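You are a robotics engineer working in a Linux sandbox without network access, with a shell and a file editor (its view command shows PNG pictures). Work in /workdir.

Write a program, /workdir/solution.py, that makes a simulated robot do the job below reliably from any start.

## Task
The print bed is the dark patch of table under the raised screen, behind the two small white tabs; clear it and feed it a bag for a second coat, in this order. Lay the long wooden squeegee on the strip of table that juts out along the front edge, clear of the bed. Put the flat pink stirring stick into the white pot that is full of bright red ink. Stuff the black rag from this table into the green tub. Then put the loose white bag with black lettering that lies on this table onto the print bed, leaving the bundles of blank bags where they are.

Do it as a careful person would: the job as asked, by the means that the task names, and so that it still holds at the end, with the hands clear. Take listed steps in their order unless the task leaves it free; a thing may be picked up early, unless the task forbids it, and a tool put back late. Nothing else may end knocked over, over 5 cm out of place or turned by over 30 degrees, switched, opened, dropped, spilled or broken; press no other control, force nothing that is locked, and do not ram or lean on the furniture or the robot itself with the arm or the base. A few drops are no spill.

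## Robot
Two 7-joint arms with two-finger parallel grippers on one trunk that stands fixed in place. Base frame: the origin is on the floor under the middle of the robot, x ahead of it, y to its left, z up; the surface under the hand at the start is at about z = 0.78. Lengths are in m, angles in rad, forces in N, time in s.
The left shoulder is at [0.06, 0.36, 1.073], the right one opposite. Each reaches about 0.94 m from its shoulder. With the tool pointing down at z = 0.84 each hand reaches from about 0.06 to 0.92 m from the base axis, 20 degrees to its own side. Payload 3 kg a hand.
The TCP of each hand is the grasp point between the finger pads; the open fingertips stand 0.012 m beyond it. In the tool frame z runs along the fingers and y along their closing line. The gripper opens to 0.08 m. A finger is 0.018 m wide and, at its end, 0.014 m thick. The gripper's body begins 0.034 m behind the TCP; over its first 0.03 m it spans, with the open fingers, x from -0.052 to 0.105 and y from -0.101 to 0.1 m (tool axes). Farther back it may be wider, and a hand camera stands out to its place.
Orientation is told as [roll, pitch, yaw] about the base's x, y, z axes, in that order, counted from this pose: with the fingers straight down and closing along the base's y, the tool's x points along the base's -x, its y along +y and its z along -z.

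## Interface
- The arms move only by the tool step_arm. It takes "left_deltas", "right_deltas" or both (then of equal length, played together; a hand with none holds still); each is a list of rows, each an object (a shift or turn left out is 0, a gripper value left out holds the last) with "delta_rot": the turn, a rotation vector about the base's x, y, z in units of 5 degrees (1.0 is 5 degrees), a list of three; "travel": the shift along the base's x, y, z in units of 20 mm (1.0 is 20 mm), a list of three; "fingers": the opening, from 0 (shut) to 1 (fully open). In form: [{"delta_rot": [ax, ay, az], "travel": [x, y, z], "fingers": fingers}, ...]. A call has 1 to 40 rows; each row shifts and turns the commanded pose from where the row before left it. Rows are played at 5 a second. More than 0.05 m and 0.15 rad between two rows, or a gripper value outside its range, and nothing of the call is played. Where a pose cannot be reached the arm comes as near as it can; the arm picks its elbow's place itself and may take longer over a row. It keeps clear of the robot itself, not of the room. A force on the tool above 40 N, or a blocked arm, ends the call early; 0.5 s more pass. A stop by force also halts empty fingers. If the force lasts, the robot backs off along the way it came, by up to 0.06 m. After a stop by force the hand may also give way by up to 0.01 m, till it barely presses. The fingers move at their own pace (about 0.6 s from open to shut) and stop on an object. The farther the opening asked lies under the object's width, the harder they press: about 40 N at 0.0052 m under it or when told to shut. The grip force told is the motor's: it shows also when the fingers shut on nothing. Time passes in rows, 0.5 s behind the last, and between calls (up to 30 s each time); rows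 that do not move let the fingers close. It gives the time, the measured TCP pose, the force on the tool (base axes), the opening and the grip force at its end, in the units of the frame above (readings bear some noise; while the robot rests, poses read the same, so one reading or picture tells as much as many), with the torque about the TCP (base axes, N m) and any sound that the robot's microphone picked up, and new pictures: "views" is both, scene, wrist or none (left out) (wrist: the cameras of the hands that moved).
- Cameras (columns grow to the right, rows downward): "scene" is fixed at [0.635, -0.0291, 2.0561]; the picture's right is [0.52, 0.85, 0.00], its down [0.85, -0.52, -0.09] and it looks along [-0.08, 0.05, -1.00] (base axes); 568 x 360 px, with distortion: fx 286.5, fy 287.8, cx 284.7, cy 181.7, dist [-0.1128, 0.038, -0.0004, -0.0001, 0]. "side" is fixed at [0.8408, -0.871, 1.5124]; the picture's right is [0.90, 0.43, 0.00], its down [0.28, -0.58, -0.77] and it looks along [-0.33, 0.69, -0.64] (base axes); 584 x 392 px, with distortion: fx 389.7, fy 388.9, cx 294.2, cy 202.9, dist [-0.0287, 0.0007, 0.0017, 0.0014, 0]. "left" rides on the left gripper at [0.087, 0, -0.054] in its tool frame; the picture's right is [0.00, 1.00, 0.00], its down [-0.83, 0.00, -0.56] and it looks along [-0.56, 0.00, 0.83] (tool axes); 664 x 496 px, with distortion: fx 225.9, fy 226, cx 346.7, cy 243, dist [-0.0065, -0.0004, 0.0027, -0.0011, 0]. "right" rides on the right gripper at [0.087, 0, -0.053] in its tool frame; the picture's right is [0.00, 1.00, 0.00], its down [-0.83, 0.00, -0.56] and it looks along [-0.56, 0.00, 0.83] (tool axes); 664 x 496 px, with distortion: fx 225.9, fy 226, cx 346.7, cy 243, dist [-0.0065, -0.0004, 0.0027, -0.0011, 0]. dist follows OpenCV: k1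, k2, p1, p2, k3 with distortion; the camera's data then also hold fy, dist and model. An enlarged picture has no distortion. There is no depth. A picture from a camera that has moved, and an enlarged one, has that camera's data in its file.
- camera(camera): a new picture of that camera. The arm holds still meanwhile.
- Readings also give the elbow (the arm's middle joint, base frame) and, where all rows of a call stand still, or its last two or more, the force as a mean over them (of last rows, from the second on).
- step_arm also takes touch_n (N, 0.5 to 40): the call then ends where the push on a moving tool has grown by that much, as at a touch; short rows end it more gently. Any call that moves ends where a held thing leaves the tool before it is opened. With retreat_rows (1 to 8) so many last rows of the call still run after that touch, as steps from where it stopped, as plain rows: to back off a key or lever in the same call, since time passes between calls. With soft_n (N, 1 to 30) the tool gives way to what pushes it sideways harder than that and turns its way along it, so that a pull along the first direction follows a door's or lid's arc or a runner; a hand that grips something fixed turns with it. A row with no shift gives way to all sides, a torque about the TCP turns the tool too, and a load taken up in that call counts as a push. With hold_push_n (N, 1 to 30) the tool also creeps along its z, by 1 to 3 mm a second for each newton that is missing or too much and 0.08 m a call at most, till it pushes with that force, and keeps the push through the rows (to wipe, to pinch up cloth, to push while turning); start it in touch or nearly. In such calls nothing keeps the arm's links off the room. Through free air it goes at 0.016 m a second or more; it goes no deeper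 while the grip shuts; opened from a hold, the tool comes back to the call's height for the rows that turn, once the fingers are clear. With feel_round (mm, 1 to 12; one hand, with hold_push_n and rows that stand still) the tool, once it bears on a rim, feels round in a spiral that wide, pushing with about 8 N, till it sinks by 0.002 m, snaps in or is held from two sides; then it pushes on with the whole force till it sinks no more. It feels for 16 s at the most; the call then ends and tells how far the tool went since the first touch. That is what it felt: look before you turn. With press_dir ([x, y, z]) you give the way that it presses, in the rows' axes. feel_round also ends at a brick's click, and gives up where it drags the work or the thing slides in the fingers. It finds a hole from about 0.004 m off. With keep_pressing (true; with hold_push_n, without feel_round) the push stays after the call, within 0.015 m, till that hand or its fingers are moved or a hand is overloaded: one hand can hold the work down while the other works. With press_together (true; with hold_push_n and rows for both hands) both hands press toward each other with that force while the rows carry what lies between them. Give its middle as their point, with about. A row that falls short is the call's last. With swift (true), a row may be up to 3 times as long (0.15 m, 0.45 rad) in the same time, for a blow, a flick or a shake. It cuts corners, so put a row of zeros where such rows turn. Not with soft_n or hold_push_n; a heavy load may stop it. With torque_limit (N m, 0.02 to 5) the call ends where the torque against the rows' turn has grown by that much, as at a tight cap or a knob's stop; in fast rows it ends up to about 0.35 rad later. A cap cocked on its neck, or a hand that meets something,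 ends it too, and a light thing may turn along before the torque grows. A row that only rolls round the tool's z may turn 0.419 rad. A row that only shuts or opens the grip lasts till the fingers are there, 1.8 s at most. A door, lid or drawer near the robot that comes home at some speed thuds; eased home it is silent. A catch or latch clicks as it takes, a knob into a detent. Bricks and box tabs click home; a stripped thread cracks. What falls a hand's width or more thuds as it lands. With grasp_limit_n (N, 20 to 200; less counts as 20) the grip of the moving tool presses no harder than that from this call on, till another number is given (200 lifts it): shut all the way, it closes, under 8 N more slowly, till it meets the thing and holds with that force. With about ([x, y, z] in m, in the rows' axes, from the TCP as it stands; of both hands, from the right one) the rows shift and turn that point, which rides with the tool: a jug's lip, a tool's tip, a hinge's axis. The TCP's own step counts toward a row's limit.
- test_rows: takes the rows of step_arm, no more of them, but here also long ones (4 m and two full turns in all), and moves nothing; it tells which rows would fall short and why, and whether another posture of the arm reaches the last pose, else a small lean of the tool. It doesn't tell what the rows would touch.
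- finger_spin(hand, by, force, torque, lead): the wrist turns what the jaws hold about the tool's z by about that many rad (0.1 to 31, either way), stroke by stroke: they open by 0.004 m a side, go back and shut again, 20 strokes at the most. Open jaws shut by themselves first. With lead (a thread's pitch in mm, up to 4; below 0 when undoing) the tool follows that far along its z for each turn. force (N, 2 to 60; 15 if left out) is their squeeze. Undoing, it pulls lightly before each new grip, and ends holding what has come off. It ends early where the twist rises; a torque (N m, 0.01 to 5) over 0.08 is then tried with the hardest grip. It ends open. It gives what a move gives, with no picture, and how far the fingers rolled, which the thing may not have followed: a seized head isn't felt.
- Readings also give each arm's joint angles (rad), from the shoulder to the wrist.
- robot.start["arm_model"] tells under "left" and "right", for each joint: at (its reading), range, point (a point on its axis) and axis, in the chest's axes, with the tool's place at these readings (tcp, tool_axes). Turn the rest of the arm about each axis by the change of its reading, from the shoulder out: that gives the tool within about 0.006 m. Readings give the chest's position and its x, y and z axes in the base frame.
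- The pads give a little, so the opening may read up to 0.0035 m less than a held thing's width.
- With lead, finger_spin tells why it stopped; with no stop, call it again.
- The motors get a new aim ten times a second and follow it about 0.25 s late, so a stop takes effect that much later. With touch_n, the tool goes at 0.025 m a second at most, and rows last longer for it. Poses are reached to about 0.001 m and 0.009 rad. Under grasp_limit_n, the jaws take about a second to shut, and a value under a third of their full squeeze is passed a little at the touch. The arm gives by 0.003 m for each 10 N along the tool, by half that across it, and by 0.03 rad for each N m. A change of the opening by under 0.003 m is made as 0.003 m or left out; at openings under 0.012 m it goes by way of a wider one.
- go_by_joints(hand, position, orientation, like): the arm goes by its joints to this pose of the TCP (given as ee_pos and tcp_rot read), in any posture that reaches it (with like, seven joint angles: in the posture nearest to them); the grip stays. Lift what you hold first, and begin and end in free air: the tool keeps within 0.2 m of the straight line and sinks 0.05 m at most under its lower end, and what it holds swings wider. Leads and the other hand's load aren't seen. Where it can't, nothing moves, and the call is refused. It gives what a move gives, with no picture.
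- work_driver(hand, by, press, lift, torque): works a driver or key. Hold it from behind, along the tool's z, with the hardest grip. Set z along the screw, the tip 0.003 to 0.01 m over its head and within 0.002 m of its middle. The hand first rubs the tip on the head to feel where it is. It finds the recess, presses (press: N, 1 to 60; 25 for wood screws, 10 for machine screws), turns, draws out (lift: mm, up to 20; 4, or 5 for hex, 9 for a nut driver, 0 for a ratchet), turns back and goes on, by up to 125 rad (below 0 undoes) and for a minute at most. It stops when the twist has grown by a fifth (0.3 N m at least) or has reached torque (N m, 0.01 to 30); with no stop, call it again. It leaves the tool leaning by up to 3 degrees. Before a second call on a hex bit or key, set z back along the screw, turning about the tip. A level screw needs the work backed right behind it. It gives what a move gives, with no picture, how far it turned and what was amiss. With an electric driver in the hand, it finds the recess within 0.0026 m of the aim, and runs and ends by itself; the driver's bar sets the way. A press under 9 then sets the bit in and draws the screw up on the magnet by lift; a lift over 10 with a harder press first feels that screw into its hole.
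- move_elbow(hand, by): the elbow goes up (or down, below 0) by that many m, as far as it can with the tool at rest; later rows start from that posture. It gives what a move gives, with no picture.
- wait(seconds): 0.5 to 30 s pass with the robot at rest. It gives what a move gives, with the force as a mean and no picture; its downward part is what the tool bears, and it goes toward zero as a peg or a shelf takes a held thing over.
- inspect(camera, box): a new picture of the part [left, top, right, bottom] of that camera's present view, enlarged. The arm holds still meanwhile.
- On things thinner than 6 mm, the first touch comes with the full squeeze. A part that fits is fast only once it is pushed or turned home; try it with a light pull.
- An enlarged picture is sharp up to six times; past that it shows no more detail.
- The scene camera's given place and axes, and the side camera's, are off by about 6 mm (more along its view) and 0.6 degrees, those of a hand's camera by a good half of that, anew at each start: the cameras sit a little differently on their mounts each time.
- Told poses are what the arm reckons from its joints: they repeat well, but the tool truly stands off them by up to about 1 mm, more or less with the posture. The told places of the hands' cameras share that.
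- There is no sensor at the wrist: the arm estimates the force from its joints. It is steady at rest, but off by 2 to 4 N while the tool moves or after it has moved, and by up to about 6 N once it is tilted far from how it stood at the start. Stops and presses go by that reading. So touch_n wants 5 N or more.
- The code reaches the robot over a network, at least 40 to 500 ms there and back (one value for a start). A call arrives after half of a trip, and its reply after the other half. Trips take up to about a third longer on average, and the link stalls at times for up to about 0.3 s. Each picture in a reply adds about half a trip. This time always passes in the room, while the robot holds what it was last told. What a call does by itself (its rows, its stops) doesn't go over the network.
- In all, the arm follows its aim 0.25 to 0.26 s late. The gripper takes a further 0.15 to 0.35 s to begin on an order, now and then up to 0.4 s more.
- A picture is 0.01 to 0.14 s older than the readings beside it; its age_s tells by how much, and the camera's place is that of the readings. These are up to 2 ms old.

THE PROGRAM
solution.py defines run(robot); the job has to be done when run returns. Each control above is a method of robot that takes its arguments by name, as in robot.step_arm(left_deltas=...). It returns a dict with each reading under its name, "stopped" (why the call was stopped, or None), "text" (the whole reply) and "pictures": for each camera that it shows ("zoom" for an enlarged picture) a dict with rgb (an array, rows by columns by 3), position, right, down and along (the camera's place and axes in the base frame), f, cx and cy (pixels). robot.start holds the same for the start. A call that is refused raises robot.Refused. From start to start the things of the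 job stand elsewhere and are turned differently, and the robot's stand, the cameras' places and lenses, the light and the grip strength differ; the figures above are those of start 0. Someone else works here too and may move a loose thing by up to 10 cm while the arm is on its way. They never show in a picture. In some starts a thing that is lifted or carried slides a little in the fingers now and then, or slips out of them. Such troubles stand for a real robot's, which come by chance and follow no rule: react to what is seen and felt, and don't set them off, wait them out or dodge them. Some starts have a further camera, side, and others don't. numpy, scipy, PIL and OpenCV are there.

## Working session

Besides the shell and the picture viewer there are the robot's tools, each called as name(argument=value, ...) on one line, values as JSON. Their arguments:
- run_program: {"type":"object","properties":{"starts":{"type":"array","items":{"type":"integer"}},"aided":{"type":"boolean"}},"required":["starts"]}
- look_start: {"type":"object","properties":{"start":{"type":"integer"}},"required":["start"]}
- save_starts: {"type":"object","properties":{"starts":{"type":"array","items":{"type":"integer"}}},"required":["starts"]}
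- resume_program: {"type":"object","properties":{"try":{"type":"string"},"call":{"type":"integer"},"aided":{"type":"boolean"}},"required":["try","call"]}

Start 0 reads:
t: 0.0
left_ee_pos: [0.6269, 0.1939, 1.1602]
left_tcp_rot: [0.0, 0.0, -0.002]
left_force: [0.0, 0.0, 0.0]
left_torque: [0.0, 0.0, 0.0]
left_width: 0.0799
left_gripper_force: 0.0
left_joint angles: [0.197, 0.089, 0.091, 1.728, -0.009, 1.326, 0.29]
left_elbow: [0.1659, 0.3311, 1.3797]
right_ee_pos: [0.423, -0.3153, 1.1467]
right_tcp_rot: [-0.002, -0.002, 0.0]
right_force: [0.0, 0.0, 0.0]
right_torque: [0.0, 0.0, 0.0]
right_width: 0.0799
right_gripper_force: 0.1
right_joint angles: [0.019, -0.616, 0.086, 2.461, 0.049, 1.293, 0.075]
right_elbow: [-0.0559, -0.355, 1.3779]
chest position: [0.0, 0.0002, 1.073]
chest axes: [[1.0, -0.0002, 0.0], [0.0002, 1.0, 0.0], [0.0, 0.0, 1.0]]
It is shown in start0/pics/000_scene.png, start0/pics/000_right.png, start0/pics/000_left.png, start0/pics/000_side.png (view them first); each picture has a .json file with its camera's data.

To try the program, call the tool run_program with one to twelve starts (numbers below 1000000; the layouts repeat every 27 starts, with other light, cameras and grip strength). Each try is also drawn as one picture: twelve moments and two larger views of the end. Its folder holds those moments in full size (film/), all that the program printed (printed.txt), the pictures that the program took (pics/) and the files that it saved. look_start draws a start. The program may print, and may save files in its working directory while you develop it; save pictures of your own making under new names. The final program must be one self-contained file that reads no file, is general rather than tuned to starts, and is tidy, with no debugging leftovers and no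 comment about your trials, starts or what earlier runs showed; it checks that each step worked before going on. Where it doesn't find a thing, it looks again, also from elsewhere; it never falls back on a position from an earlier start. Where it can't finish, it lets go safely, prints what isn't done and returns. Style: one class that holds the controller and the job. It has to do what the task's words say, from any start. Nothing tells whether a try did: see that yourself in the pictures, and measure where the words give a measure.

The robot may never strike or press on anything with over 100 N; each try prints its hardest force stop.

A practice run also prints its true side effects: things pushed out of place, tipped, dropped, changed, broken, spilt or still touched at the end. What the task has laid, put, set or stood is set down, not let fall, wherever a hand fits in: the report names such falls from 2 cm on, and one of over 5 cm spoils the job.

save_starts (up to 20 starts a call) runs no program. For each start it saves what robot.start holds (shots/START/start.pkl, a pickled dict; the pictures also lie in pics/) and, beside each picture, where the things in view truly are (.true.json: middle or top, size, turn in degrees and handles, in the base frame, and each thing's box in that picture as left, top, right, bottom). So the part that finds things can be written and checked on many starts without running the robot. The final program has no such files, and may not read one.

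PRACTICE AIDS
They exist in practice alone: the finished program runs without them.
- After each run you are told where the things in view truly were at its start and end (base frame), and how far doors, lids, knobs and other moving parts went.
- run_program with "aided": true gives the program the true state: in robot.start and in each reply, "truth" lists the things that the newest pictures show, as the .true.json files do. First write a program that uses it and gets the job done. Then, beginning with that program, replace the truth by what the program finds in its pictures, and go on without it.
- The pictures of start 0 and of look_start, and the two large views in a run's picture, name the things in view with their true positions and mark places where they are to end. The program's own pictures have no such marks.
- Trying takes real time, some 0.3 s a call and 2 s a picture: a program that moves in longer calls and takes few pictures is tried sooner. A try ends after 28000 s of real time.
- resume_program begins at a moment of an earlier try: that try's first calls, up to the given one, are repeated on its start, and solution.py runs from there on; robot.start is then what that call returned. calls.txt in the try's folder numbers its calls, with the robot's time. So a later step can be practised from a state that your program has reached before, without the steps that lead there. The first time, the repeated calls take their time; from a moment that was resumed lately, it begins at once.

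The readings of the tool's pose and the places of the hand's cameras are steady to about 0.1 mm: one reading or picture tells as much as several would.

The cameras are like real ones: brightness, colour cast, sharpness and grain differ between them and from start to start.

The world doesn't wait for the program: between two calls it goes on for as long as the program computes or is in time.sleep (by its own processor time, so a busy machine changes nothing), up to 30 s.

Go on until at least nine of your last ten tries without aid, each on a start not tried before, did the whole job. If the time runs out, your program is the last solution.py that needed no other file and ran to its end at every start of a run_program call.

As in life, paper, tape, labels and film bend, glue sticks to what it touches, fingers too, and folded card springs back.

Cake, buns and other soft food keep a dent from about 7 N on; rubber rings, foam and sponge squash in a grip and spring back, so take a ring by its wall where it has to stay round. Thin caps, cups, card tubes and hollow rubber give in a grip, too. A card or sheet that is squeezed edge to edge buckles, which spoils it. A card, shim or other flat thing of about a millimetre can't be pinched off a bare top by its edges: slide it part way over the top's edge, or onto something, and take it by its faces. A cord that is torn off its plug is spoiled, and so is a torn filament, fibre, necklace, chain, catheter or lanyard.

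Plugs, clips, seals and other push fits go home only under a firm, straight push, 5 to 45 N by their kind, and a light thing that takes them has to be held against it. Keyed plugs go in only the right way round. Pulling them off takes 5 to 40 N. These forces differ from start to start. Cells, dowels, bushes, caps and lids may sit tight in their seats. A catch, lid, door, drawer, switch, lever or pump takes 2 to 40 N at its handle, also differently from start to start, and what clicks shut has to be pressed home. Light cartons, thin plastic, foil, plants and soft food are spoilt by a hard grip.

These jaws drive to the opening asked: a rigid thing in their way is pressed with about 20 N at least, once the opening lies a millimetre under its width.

```bash
cd /workdir; ls -laR . | head -50; cat start0/pics/*.json; nproc; free -g; python3 -c "import cv2, scipy, numpy; print(cv2.__version__, scipy.__version__, numpy.__version__)"; pip list 2>/dev/null
```

```text
.:
total 16
drwxr-xr-x  4 agent agent 4096 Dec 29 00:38 .
drwxr-xr-x 22 root  root  4096 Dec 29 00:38 ..
drwxr-xr-x  2 agent agent 4096 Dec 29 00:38 pics
drwxr-xr-x  3 agent agent 4096 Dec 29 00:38 start0

./pics:
total 8
drwxr-xr-x 2 agent agent 4096 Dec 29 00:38 .
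drwxr-xr-x 4 agent agent 4096 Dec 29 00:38 ..

./start0:
total 12
drwxr-xr-x 3 agent agent 4096 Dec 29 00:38 .
drwxr-xr-x 4 agent agent 4096 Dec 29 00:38 ..
drwxr-xr-x 2 agent agent 4096 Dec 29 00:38 pics

./start0/pics:
total 1628
drwxr-xr-x 2 agent agent   4096 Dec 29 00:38 .
drwxr-xr-x 3 agent agent   4096 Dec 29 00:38 ..
-rw-r--r-- 1 agent agent    275 Jan  1  1970 000_left.json
-rw-r--r-- 1 agent agent 418125 Jan  1  1970 000_left.png
-rw-r--r-- 1 agent agent    276 Jan  1  1970 000_right.json
-rw-r--r-- 1 agent agent 527522 Jan  1  1970 000_right.png
-rw-r--r-- 1 agent agent    274 Jan  1  1970 000_scene.json
-rw-r--r-- 1 agent agent 353699 Jan  1  1970 000_scene.png
-rw-r--r-- 1 agent agent    275 Jan  1  1970 000_side.json
-rw-r--r-- 1 agent agent 334719 Jan  1  1970 000_side.png
{"position": [0.5408, 0.1935, 1.2135], "right": [0.0023, 1.0, 0.0001], "down": [0.8279, -0.002, 0.5609], "along": [0.5609, -0.0012, -0.8279], "f": 225.9, "cx": 346.7, "cy": 243.0, "fy": 226.0, "dist": [-0.0065, -0.0004, 0.0027, -0.0011, 0], "model": "radial", "age_s": 0.103}{"position": [0.3364, -0.3154, 1.2003], "right": [0.0006, 1.0, -0.002], "down": [0.8262, 0.0006, 0.5634], "along": [0.5634, -0.0019, -0.8262], "f": 225.9, "cx": 346.7, "cy": 243.0, "fy": 226.0, "dist": [-0.0065, -0.0004, 0.0027, -0.0011, 0], "model": "radial", "age_s": 0.122}{"position": [0.635, -0.0291, 2.0561], "right": [0.5243, 0.8515, 0.0], "down": [0.8482, -0.5222, -0.0885], "along": [-0.0754, 0.0464, -0.9961], "f": 286.5, "cx": 284.7, "cy": 181.7, "fy": 287.8, "dist": [-0.1128, 0.038, -0.0004, -0.0001, 0], "model": "radial", "age_s": 0.1}{"position": [0.8408, -0.871, 1.5124], "right": [0.9024, 0.4309, 0.0], "down": [0.2758, -0.5776, -0.7683], "along": [-0.3311, 0.6933, -0.6401], "f": 389.7, "cx": 294.2, "cy": 202.9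, "fy": 388.9, "dist": [-0.0287, 0.0007, 0.0017, 0.0014, 0], "model": "radial", "age_s": 0.107}2
               total        used        free      shared  buff/cache   available
Mem:               3           0           3           0           0           3
Swap:              0           0           0
4.12.0 1.16.1 2.3.5
```

View /workdir/start0/pics/000_scene.png

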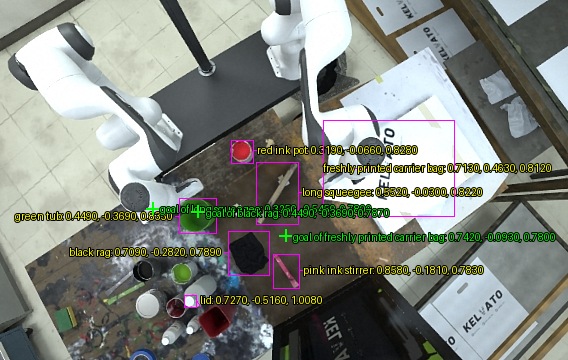

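View /workdir/start0/pics/000_side.png

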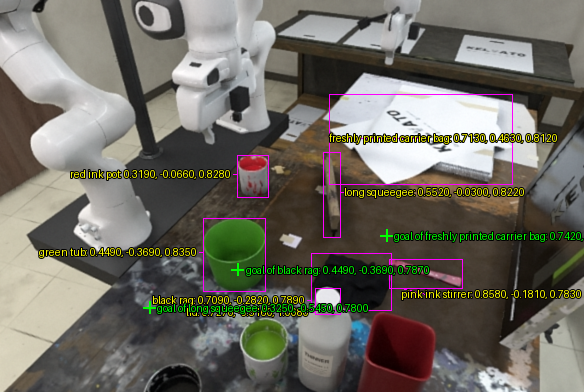

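View /workdir/start0/pics/000_left.png

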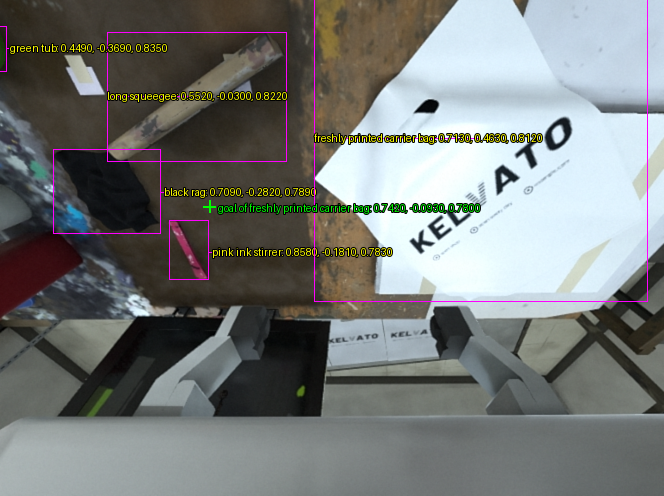

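View /workdir/start0/pics/000_right.png

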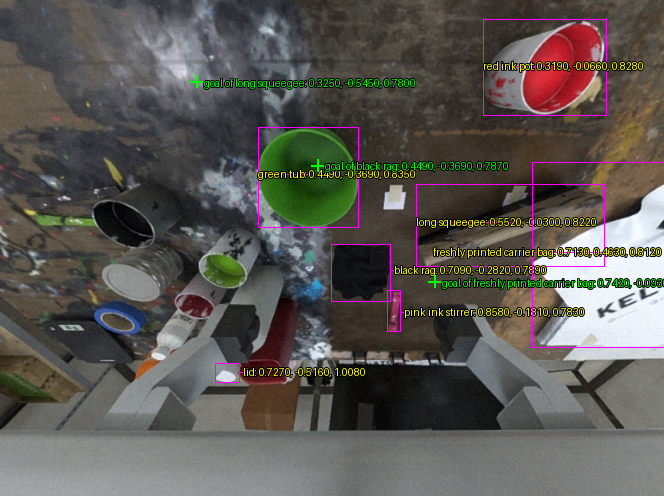

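save_starts(starts=[0,1,2,3,4,5,6,7,8,9,10,11,12,13,14,15,16,17,18,19])

```text
shots/0: start.pkl, pics/000_scene.true.json, pics/000_right.true.json, pics/000_left.true.json, pics/000_side.true.json
shots/1: start.pkl, pics/000_scene.true.json, pics/000_right.true.json, pics/000_left.true.json, pics/000_side.true.json
shots/2: start.pkl, pics/000_scene.true.json, pics/000_right.true.json, pics/000_left.true.json, pics/000_side.true.json
shots/3: start.pkl, pics/000_scene.true.json, pics/000_right.true.json, pics/000_left.true.json, pics/000_side.true.json
shots/4: start.pkl, pics/000_scene.true.json, pics/000_right.true.json, pics/000_left.true.json, pics/000_side.true.json
shots/5: start.pkl, pics/000_scene.true.json, pics/000_right.true.json, pics/000_left.true.json, pics/000_side.true.json
shots/6: start.pkl, pics/000_scene.true.json, pics/000_right.true.json, pics/000_left.true.json, pics/000_side.true.json
shots/7: start.pkl, pics/000_scene.true.json, pics/000_right.true.json, pics/000_left.true.json, pics/000_side.true.json
shots/8: start.pkl, pics/000_scene.true.json, pics/000_right.true.json, pics/000_left.true.json, pics/000_side.true.json
shots/9: start.pkl, pics/000_scene.true.json, pics/000_right.true.json, pics/000_left.true.json, pics/000_side.true.json
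shots/10: start.pkl, pics/000_scene.true.json, pics/000_right.true.json, pics/000_left.true.json, pics/000_side.true.json
shots/11: start.pkl, pics/000_scene.true.json, pics/000_right.true.json, pics/000_left.true.json, pics/000_side.true.json
shots/12: start.pkl, pics/000_scene.true.json, pics/000_right.true.json, pics/000_left.true.json, pics/000_side.true.json
shots/13: start.pkl, pics/000_scene.true.json, pics/000_right.true.json, pics/000_left.true.json, pics/000_side.true.json
shots/14: start.pkl, pics/000_scene.true.json, pics/000_right.true.json, pics/000_left.true.json, pics/000_side.true.json
shots/15: start.pkl, pics/000_scene.true.json, pics/000_right.true.json, pics/000_left.true.json, pics/000_side.true.json
shots/16: start.pkl, pics/000_scene.true.json, pics/000_right.true.json, pics/000_left.true.json, pics/000_side.true.json
shots/17: start.pkl, pics/000_scene.true.json, pics/000_right.true.json, pics/000_left.true.json, pics/000_side.true.json
shots/18: start.pkl, pics/000_scene.true.json, pics/000_right.true.json, pics/000_left.true.json, pics/000_side.true.json
shots/19: start.pkl, pics/000_scene.true.json, pics/000_right.true.json, pics/000_left.true.json, pics/000_side.true.json
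```

```bash
cd /workdir; ls -R shots/0; for f in shots/0/pics/*.true.json; do echo $f; cat $f; echo; done; python3 -c "
import pickle
d=pickle.load(open('shots/0/start.pkl','rb'))
for k,v in d.items():
    if k=='pictures':
        for c,p in v.items(): print(c,{a:(b if a!='rgb' else b.shape) for a,b in p.items()})
    else: print(k,':',v)
"
```

```text
shots/0:
pics
start.pkl

shots/0/pics:
000_left.json
000_left.png
000_left.true.json
000_right.json
000_right.png
000_right.true.json
000_scene.json
000_scene.png
000_scene.true.json
000_side.json
000_side.png
000_side.true.json
shots/0/pics/000_left.true.json
{"time_s": 0.0, "things": [{"name": "long squeegee", "centre": [0.552, -0.03, 0.822], "size": [0.295, 0.024, 0.082], "yaw": -64.0, "tilt": 0, "foot_top_z": [0.78, 0.864], "box": [107, 32, 286, 161]}, {"name": "table front strip", "top": [0.325, -0.545, 0.78], "size": [1.39, 0.24], "yaw": -90.0}, {"name": "pink ink stirrer", "centre": [0.858, -0.181, 0.783], "size": [0.17, 0.029, 0.007], "yaw": 2.0, "tilt": 0, "foot_top_z": [0.78, 0.787], "box": [169, 220, 208, 279]}, {"name": "red ink pot", "centre": [0.319, -0.066, 0.828], "size": [0.087, 0.085, 0.095], "yaw": -12.0, "tilt": 0, "foot_top_z": [0.78, 0.875]}, {"name": "black rag", "centre": [0.709, -0.282, 0.789], "corners": [[0.78, -0.218, 0.78], [0.628, -0.218, 0.784], [0.629, -0.337, 0.782], [0.789, -0.326, 0.791]], "top_z": 0.808, "own_corners": [[0.64, -0.334, 0.78], [0.773, -0.339, 0.78], [0.78, -0.218, 0.78], [0.628, -0.218, 0.784]], "lies_open": 0.72, "box": [53, 149, 160, 233]}, {"name": "green tub", "centre": [0.449, -0.369, 0.835], "size": [0.14, 0.136, 0.11], "yaw": -146.0, "tilt": 0, "foot_top_z": [0.78, 0.89], "box": [-5, 26, 6, 71]}, {"name": "freshly printed carrier bag", "centre": [0.713, 0.463, 0.812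], "corners": [[1.033, 0.545, 0.782], [0.742, 0.805, 0.819], [0.391, 0.38, 0.78], [0.681, 0.13, 0.78]], "top_z": 0.822, "own_corners": [[0.742, 0.805, 0.819], [0.391, 0.38, 0.78], [0.681, 0.13, 0.78], [1.033, 0.545, 0.782]], "lies_open": 1.0, "box": [314, -22, 647, 301]}, {"name": "print bed", "top": [0.742, -0.093, 0.78], "size": [0.57, 0.41], "yaw": -90.0}, {"name": "lid", "centre": [0.727, -0.516, 1.008], "size": [0.038, 0.038, 0.016], "yaw": 4.0, "tilt": 0, "foot_top_z": [1.0, 1.016]}]}
shots/0/pics/000_right.true.json
{"time_s": 0.0, "things": [{"name": "long squeegee", "centre": [0.552, -0.03, 0.822], "size": [0.295, 0.024, 0.082], "yaw": -64.0, "tilt": 0, "foot_top_z": [0.78, 0.864], "box": [416, 184, 604, 266]}, {"name": "table front strip", "top": [0.325, -0.545, 0.78], "size": [1.39, 0.24], "yaw": -90.0}, {"name": "pink ink stirrer", "centre": [0.858, -0.181, 0.783], "size": [0.17, 0.029, 0.007], "yaw": 2.0, "tilt": 0, "foot_top_z": [0.78, 0.787], "box": [387, 290, 400, 331]}, {"name": "red ink pot", "centre": [0.319, -0.066, 0.828], "size": [0.087, 0.085, 0.095], "yaw": -12.0, "tilt": 0, "foot_top_z": [0.78, 0.875], "box": [483, 19, 606, 115]}, {"name": "black rag", "centre": [0.709, -0.282, 0.789], "corners": [[0.78, -0.218, 0.78], [0.628, -0.218, 0.784], [0.629, -0.337, 0.782], [0.789, -0.326, 0.791]], "top_z": 0.808, "own_corners": [[0.64, -0.334, 0.78], [0.773, -0.339, 0.78], [0.78, -0.218, 0.78], [0.628, -0.218, 0.784]], "lies_open": 0.72, "box": [331, 244, 390, 301]}, {"name": "green tub", "centre": [0.449, -0.369, 0.835], "size": [0.14, 0.136, 0.11], "yaw": -146.0, "tilt": 0, "foot_top_z": [0.78, 0.89], "box": [258, 127, 358, 227]}, {"name": "freshly printed carrier bag", "centre": [0.713, 0.463, 0.812], "corners": [[1.033, 0.545, 0.782], [0.742, 0.805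, 0.819], [0.391, 0.38, 0.78], [0.681, 0.13, 0.78]], "top_z": 0.822, "own_corners": [[0.742, 0.805, 0.819], [0.391, 0.38, 0.78], [0.681, 0.13, 0.78], [1.033, 0.545, 0.782]], "lies_open": 1.0, "box": [532, 162, 698, 347]}, {"name": "print bed", "top": [0.742, -0.093, 0.78], "size": [0.57, 0.41], "yaw": -90.0}, {"name": "lid", "centre": [0.727, -0.516, 1.008], "size": [0.038, 0.038, 0.016], "yaw": 4.0, "tilt": 0, "foot_top_z": [1.0, 1.016], "box": [215, 363, 239, 382]}]}
shots/0/pics/000_scene.true.json
{"time_s": 0.0, "things": [{"name": "long squeegee", "centre": [0.552, -0.03, 0.822], "size": [0.295, 0.024, 0.082], "yaw": -64.0, "tilt": 0, "foot_top_z": [0.78, 0.864], "box": [256, 162, 298, 224]}, {"name": "table front strip", "top": [0.325, -0.545, 0.78], "size": [1.39, 0.24], "yaw": -90.0}, {"name": "pink ink stirrer", "centre": [0.858, -0.181, 0.783], "size": [0.17, 0.029, 0.007], "yaw": 2.0, "tilt": 0, "foot_top_z": [0.78, 0.787], "box": [273, 254, 299, 288]}, {"name": "red ink pot", "centre": [0.319, -0.066, 0.828], "size": [0.087, 0.085, 0.095], "yaw": -12.0, "tilt": 0, "foot_top_z": [0.78, 0.875], "box": [231, 140, 253, 163]}, {"name": "black rag", "centre": [0.709, -0.282, 0.789], "corners": [[0.78, -0.218, 0.78], [0.628, -0.218, 0.784], [0.629, -0.337, 0.782], [0.789, -0.326, 0.791]], "top_z": 0.808, "own_corners": [[0.64, -0.334, 0.78], [0.773, -0.339, 0.78], [0.78, -0.218, 0.78], [0.628, -0.218, 0.784]], "lies_open": 0.72, "box": [228, 231, 269, 275]}, {"name": "green tub", "centre": [0.449, -0.369, 0.835], "size": [0.14, 0.136, 0.11], "yaw": -146.0, "tilt": 0, "foot_top_z": [0.78, 0.89], "box": [179, 198, 216, 233]}, {"name": "freshly printed carrier bag", "centre": [0.713, 0.463, 0.812], "corners": [[1.033, 0.545, 0.782], [0.742, 0.805, 0.819], [0.391, 0.38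, 0.78], [0.681, 0.13, 0.78]], "top_z": 0.822, "own_corners": [[0.742, 0.805, 0.819], [0.391, 0.38, 0.78], [0.681, 0.13, 0.78], [1.033, 0.545, 0.782]], "lies_open": 1.0, "box": [323, 120, 454, 216]}, {"name": "print bed", "top": [0.742, -0.093, 0.78], "size": [0.57, 0.41], "yaw": -90.0}, {"name": "lid", "centre": [0.727, -0.516, 1.008], "size": [0.038, 0.038, 0.016], "yaw": 4.0, "tilt": 0, "foot_top_z": [1.0, 1.016], "box": [184, 295, 196, 307]}]}
shots/0/pics/000_side.true.json
{"time_s": 0.0, "things": [{"name": "long squeegee", "centre": [0.552, -0.03, 0.822], "size": [0.295, 0.024, 0.082], "yaw": -64.0, "tilt": 0, "foot_top_z": [0.78, 0.864], "box": [323, 152, 340, 237]}, {"name": "table front strip", "top": [0.325, -0.545, 0.78], "size": [1.39, 0.24], "yaw": -90.0}, {"name": "pink ink stirrer", "centre": [0.858, -0.181, 0.783], "size": [0.17, 0.029, 0.007], "yaw": 2.0, "tilt": 0, "foot_top_z": [0.78, 0.787], "box": [389, 259, 462, 288]}, {"name": "red ink pot", "centre": [0.319, -0.066, 0.828], "size": [0.087, 0.085, 0.095], "yaw": -12.0, "tilt": 0, "foot_top_z": [0.78, 0.875], "box": [237, 155, 268, 197]}, {"name": "black rag", "centre": [0.709, -0.282, 0.789], "corners": [[0.78, -0.218, 0.78], [0.628, -0.218, 0.784], [0.629, -0.337, 0.782], [0.789, -0.326, 0.791]], "top_z": 0.808, "own_corners": [[0.64, -0.334, 0.78], [0.773, -0.339, 0.78], [0.78, -0.218, 0.78], [0.628, -0.218, 0.784]], "lies_open": 0.72, "box": [311, 253, 391, 310]}, {"name": "green tub", "centre": [0.449, -0.369, 0.835], "size": [0.14, 0.136, 0.11], "yaw": -146.0, "tilt": 0, "foot_top_z": [0.78, 0.89], "box": [203, 218, 265, 291]}, {"name": "freshly printed carrier bag", "centre": [0.713, 0.463, 0.812], "corners": [[1.033, 0.545, 0.782], [0.742, 0.805, 0.819], [0.391, 0.38, 0.78], [0.681, 0.13,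 0.78]], "top_z": 0.822, "own_corners": [[0.742, 0.805, 0.819], [0.391, 0.38, 0.78], [0.681, 0.13, 0.78], [1.033, 0.545, 0.782]], "lies_open": 1.0, "box": [329, 94, 512, 184]}, {"name": "print bed", "top": [0.742, -0.093, 0.78], "size": [0.57, 0.41], "yaw": -90.0}, {"name": "lid", "centre": [0.727, -0.516, 1.008], "size": [0.038, 0.038, 0.016], "yaw": 4.0, "tilt": 0, "foot_top_z": [1.0, 1.016], "box": [315, 288, 340, 314]}]}
stopped : None
text : t: 0.0
left_ee_pos: [0.6269, 0.1939, 1.1602]
left_tcp_rot: [0.0, 0.0, -0.002]
left_force: [0.0, 0.0, 0.0]
left_torque: [0.0, 0.0, 0.0]
left_width: 0.0799
left_gripper_force: 0.0
left_joint angles: [0.197, 0.089, 0.091, 1.728, -0.009, 1.326, 0.29]
left_elbow: [0.1659, 0.3311, 1.3797]
right_ee_pos: [0.423, -0.3153, 1.1467]
right_tcp_rot: [-0.002, -0.002, 0.0]
right_force: [0.0, 0.0, 0.0]
right_torque: [0.0, 0.0, 0.0]
right_width: 0.0799
right_gripper_force: 0.1
right_joint angles: [0.019, -0.616, 0.086, 2.461, 0.049, 1.293, 0.075]
right_elbow: [-0.0559, -0.355, 1.3779]
chest position: [0.0, 0.0002, 1.073]
chest axes: [[1.0, -0.0002, 0.0], [0.0002, 1.0, 0.0], [0.0, 0.0, 1.0]]
t : 0.0
left_ee_pos : [0.6269, 0.1939, 1.1602]
left_tcp_rot : [0.0, 0.0, -0.002]
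left_force : [0.0, 0.0, 0.0]
left_torque : [0.0, 0.0, 0.0]
left_width : 0.0799
left_gripper_force : 0.0
left_joint angles : [0.197, 0.089, 0.091, 1.728, -0.009, 1.326, 0.29]
left_elbow : [0.1659, 0.3311, 1.3797]
right_ee_pos : [0.423, -0.3153, 1.1467]
right_tcp_rot : [-0.002, -0.002, 0.0]
right_force : [0.0, 0.0, 0.0]
right_torque : [0.0, 0.0, 0.0]
right_width : 0.0799
right_gripper_force : 0.1
right_joint angles : [0.019, -0.616, 0.086, 2.461, 0.049, 1.293, 0.075]
right_elbow : [-0.0559, -0.355, 1.3779]
chest position : [0.0, 0.0002, 1.073]
chest axes : [[1.0, -0.0002, 0.0], [0.0002, 1.0, 0.0], [0.0, 0.0, 1.0]]
scene {'position': array([ 0.635 , -0.0291,  2.0561]), 'right': array([0.5243, 0.8515, 0.    ]), 'down': array([ 0.8482, -0.5222, -0.0885]), 'along': array([-0.0754,  0.0464, -0.9961]), 'f': 286.5, 'cx': 284.7, 'cy': 181.7, 'fy': 287.8, 'dist': array([-1.128e-01,  3.800e-02, -4.000e-04, -1.000e-04,  0.000e+00]), 'model': 'radial', 'age_s': 0.1, 'rgb': (360, 568, 3)}
right {'position': array([ 0.3364, -0.3154,  1.2003]), 'right': array([ 6.e-04,  1.e+00, -2.e-03]), 'down': array([8.262e-01, 6.000e-04, 5.634e-01]), 'along': array([ 0.5634, -0.0019, -0.8262]), 'f': 225.9, 'cx': 346.7, 'cy': 243.0, 'fy': 226.0, 'dist': array([-0.0065, -0.0004,  0.0027, -0.0011,  0.    ]), 'model': 'radial', 'age_s': 0.122, 'rgb': (496, 664, 3)}
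left {'position': array([0.5408, 0.1935, 1.2135]), 'right': array([2.3e-03, 1.0e+00, 1.0e-04]), 'down': array([ 0.8279, -0.002 ,  0.5609]), 'along': array([ 0.5609, -0.0012, -0.8279]), 'f': 225.9, 'cx': 346.7, 'cy': 243.0, 'fy': 226.0, 'dist': array([-0.0065, -0.0004,  0.0027, -0.0011,  0.    ]), 'model': 'radial', 'age_s': 0.103, 'rgb': (496, 664, 3)}
side {'position': array([ 0.8408, -0.871 ,  1.5124]), 'right': array([0.9024, 0.4309, 0.    ]), 'down': array([ 0.2758, -0.5776, -0.7683]), 'along': array([-0.3311,  0.6933, -0.6401]), 'f': 389.7, 'cx': 294.2, 'cy': 202.9, 'fy': 388.9, 'dist': array([-0.0287,  0.0007,  0.0017,  0.0014,  0.    ]), 'model': 'radial', 'age_s': 0.107, 'rgb': (392, 584, 3)}
arm_model : {'left': {'at': [0.19792, 0.08919, 0.09111, 1.72753, -0.00803, 1.3261, 0.28885], 'range': [[-2.86234, 2.86234], [-1.72788, 1.72788], [-2.86234, 2.86234], [0.10472, 3.03687], [-2.86234, 2.86234], [-0.57596, 3.12414], [-3.64774, 2.07694]], 'point': [[0.06, 0.36, 0.0], [0.06, 0.36, 0.0], [0.0876, 0.3545, 0.3147], [0.1663, 0.331, 0.3074], [0.5426, 0.2192, 0.2942], [0.5426, 0.2192, 0.2942], [0.6268, 0.1939, 0.1871]], 'axis': [[0.0, 0.0, -1.0], [0.1967, 0.9805, 0.0], [-0.0873, 0.0175, -0.996], [0.2847, 0.9586, -0.0081], [-0.9293, 0.2781, 0.243], [0.2866, 0.9581, -0.0003], [0.0008, 0.0001, 1.0]], 'slides': [False, False, False, False, False, False, False], 'tcp': [0.6267, 0.1939, 0.0871], 'tool_axes': [[-1.0, 0.0017, 0.0008], [0.0017, 1.0, -0.0001], [-0.0008, -0.0001, -1.0]]}, 'right': {'at': [0.0199, -0.61645, 0.085, 2.46109, 0.04904, 1.29364, 0.0754], 'range': [[-2.86234, 2.86234], [-1.72788, 1.72788], [-2.86234, 2.86234], [0.10472, 3.03687], [-2.86234, 2.86234], [-0.57596, 3.12414], [-3.64774, 2.07694]], 'point': [[0.06, -0.36, 0.0], [0.06, -0.36, 0.0], [-0.1227, -0.3636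, 0.2578], [-0.0557, -0.3553, 0.3054], [0.3348, -0.3215, 0.2803], [0.3348, -0.3215, 0.2803], [0.4227, -0.3151, 0.1735]], 'axis': [[0.0, 0.0, 1.0], [-0.02, 0.9998, 0.0], [-0.578, -0.0115, 0.8159], [-0.0892, 0.9948, -0.0491], [0.9596, 0.0726, -0.2718], [-0.076, 0.9971, -0.0019], [0.002, -0.0018, -1.0]], 'slides': [False, False, False, False, False, False, False], 'tcp': [0.4229, -0.3152, 0.0735], 'tool_axes': [[-1.0, -0.0007, -0.002], [-0.0007, 1.0, -0.0018], [0.002, -0.0018, -1.0]]}}
```

save_starts(starts=[20,21,22,23,24,25,26,27,28,29,30,31,32,33,34,35,36,37,38,39])

```text
shots/20: start.pkl, pics/000_scene.true.json, pics/000_right.true.json, pics/000_left.true.json, pics/000_side.true.json
shots/21: start.pkl, pics/000_scene.true.json, pics/000_right.true.json, pics/000_left.true.json, pics/000_side.true.json
shots/22: start.pkl, pics/000_scene.true.json, pics/000_right.true.json, pics/000_left.true.json, pics/000_side.true.json
shots/23: start.pkl, pics/000_scene.true.json, pics/000_right.true.json, pics/000_left.true.json, pics/000_side.true.json
shots/24: start.pkl, pics/000_scene.true.json, pics/000_right.true.json, pics/000_left.true.json, pics/000_side.true.json
shots/25: start.pkl, pics/000_scene.true.json, pics/000_right.true.json, pics/000_left.true.json, pics/000_side.true.json
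shots/26: start.pkl, pics/000_scene.true.json, pics/000_right.true.json, pics/000_left.true.json, pics/000_side.true.json
shots/27: start.pkl, pics/000_scene.true.json, pics/000_right.true.json, pics/000_left.true.json, pics/000_side.true.json
shots/28: start.pkl, pics/000_scene.true.json, pics/000_right.true.json, pics/000_left.true.json, pics/000_side.true.json
shots/29: start.pkl, pics/000_scene.true.json, pics/000_right.true.json, pics/000_left.true.json, pics/000_side.true.json
shots/30: start.pkl, pics/000_scene.true.json, pics/000_right.true.json, pics/000_left.true.json, pics/000_side.true.json
shots/31: start.pkl, pics/000_scene.true.json, pics/000_right.true.json, pics/000_left.true.json, pics/000_side.true.json
shots/32: start.pkl, pics/000_scene.true.json, pics/000_right.true.json, pics/000_left.true.json, pics/000_side.true.json
shots/33: start.pkl, pics/000_scene.true.json, pics/000_right.true.json, pics/000_left.true.json, pics/000_side.true.json
shots/34: start.pkl, pics/000_scene.true.json, pics/000_right.true.json, pics/000_left.true.json, pics/000_side.true.json
shots/35: start.pkl, pics/000_scene.true.json, pics/000_right.true.json, pics/000_left.true.json, pics/000_side.true.json
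shots/36: start.pkl, pics/000_scene.true.json, pics/000_right.true.json, pics/000_left.true.json, pics/000_side.true.json
shots/37: start.pkl, pics/000_scene.true.json, pics/000_right.true.json, pics/000_left.true.json, pics/000_side.true.json
shots/38: start.pkl, pics/000_scene.true.json, pics/000_right.true.json, pics/000_left.true.json, pics/000_side.true.json
shots/39: start.pkl, pics/000_scene.true.json, pics/000_right.true.json, pics/000_left.true.json, pics/000_side.true.json
```

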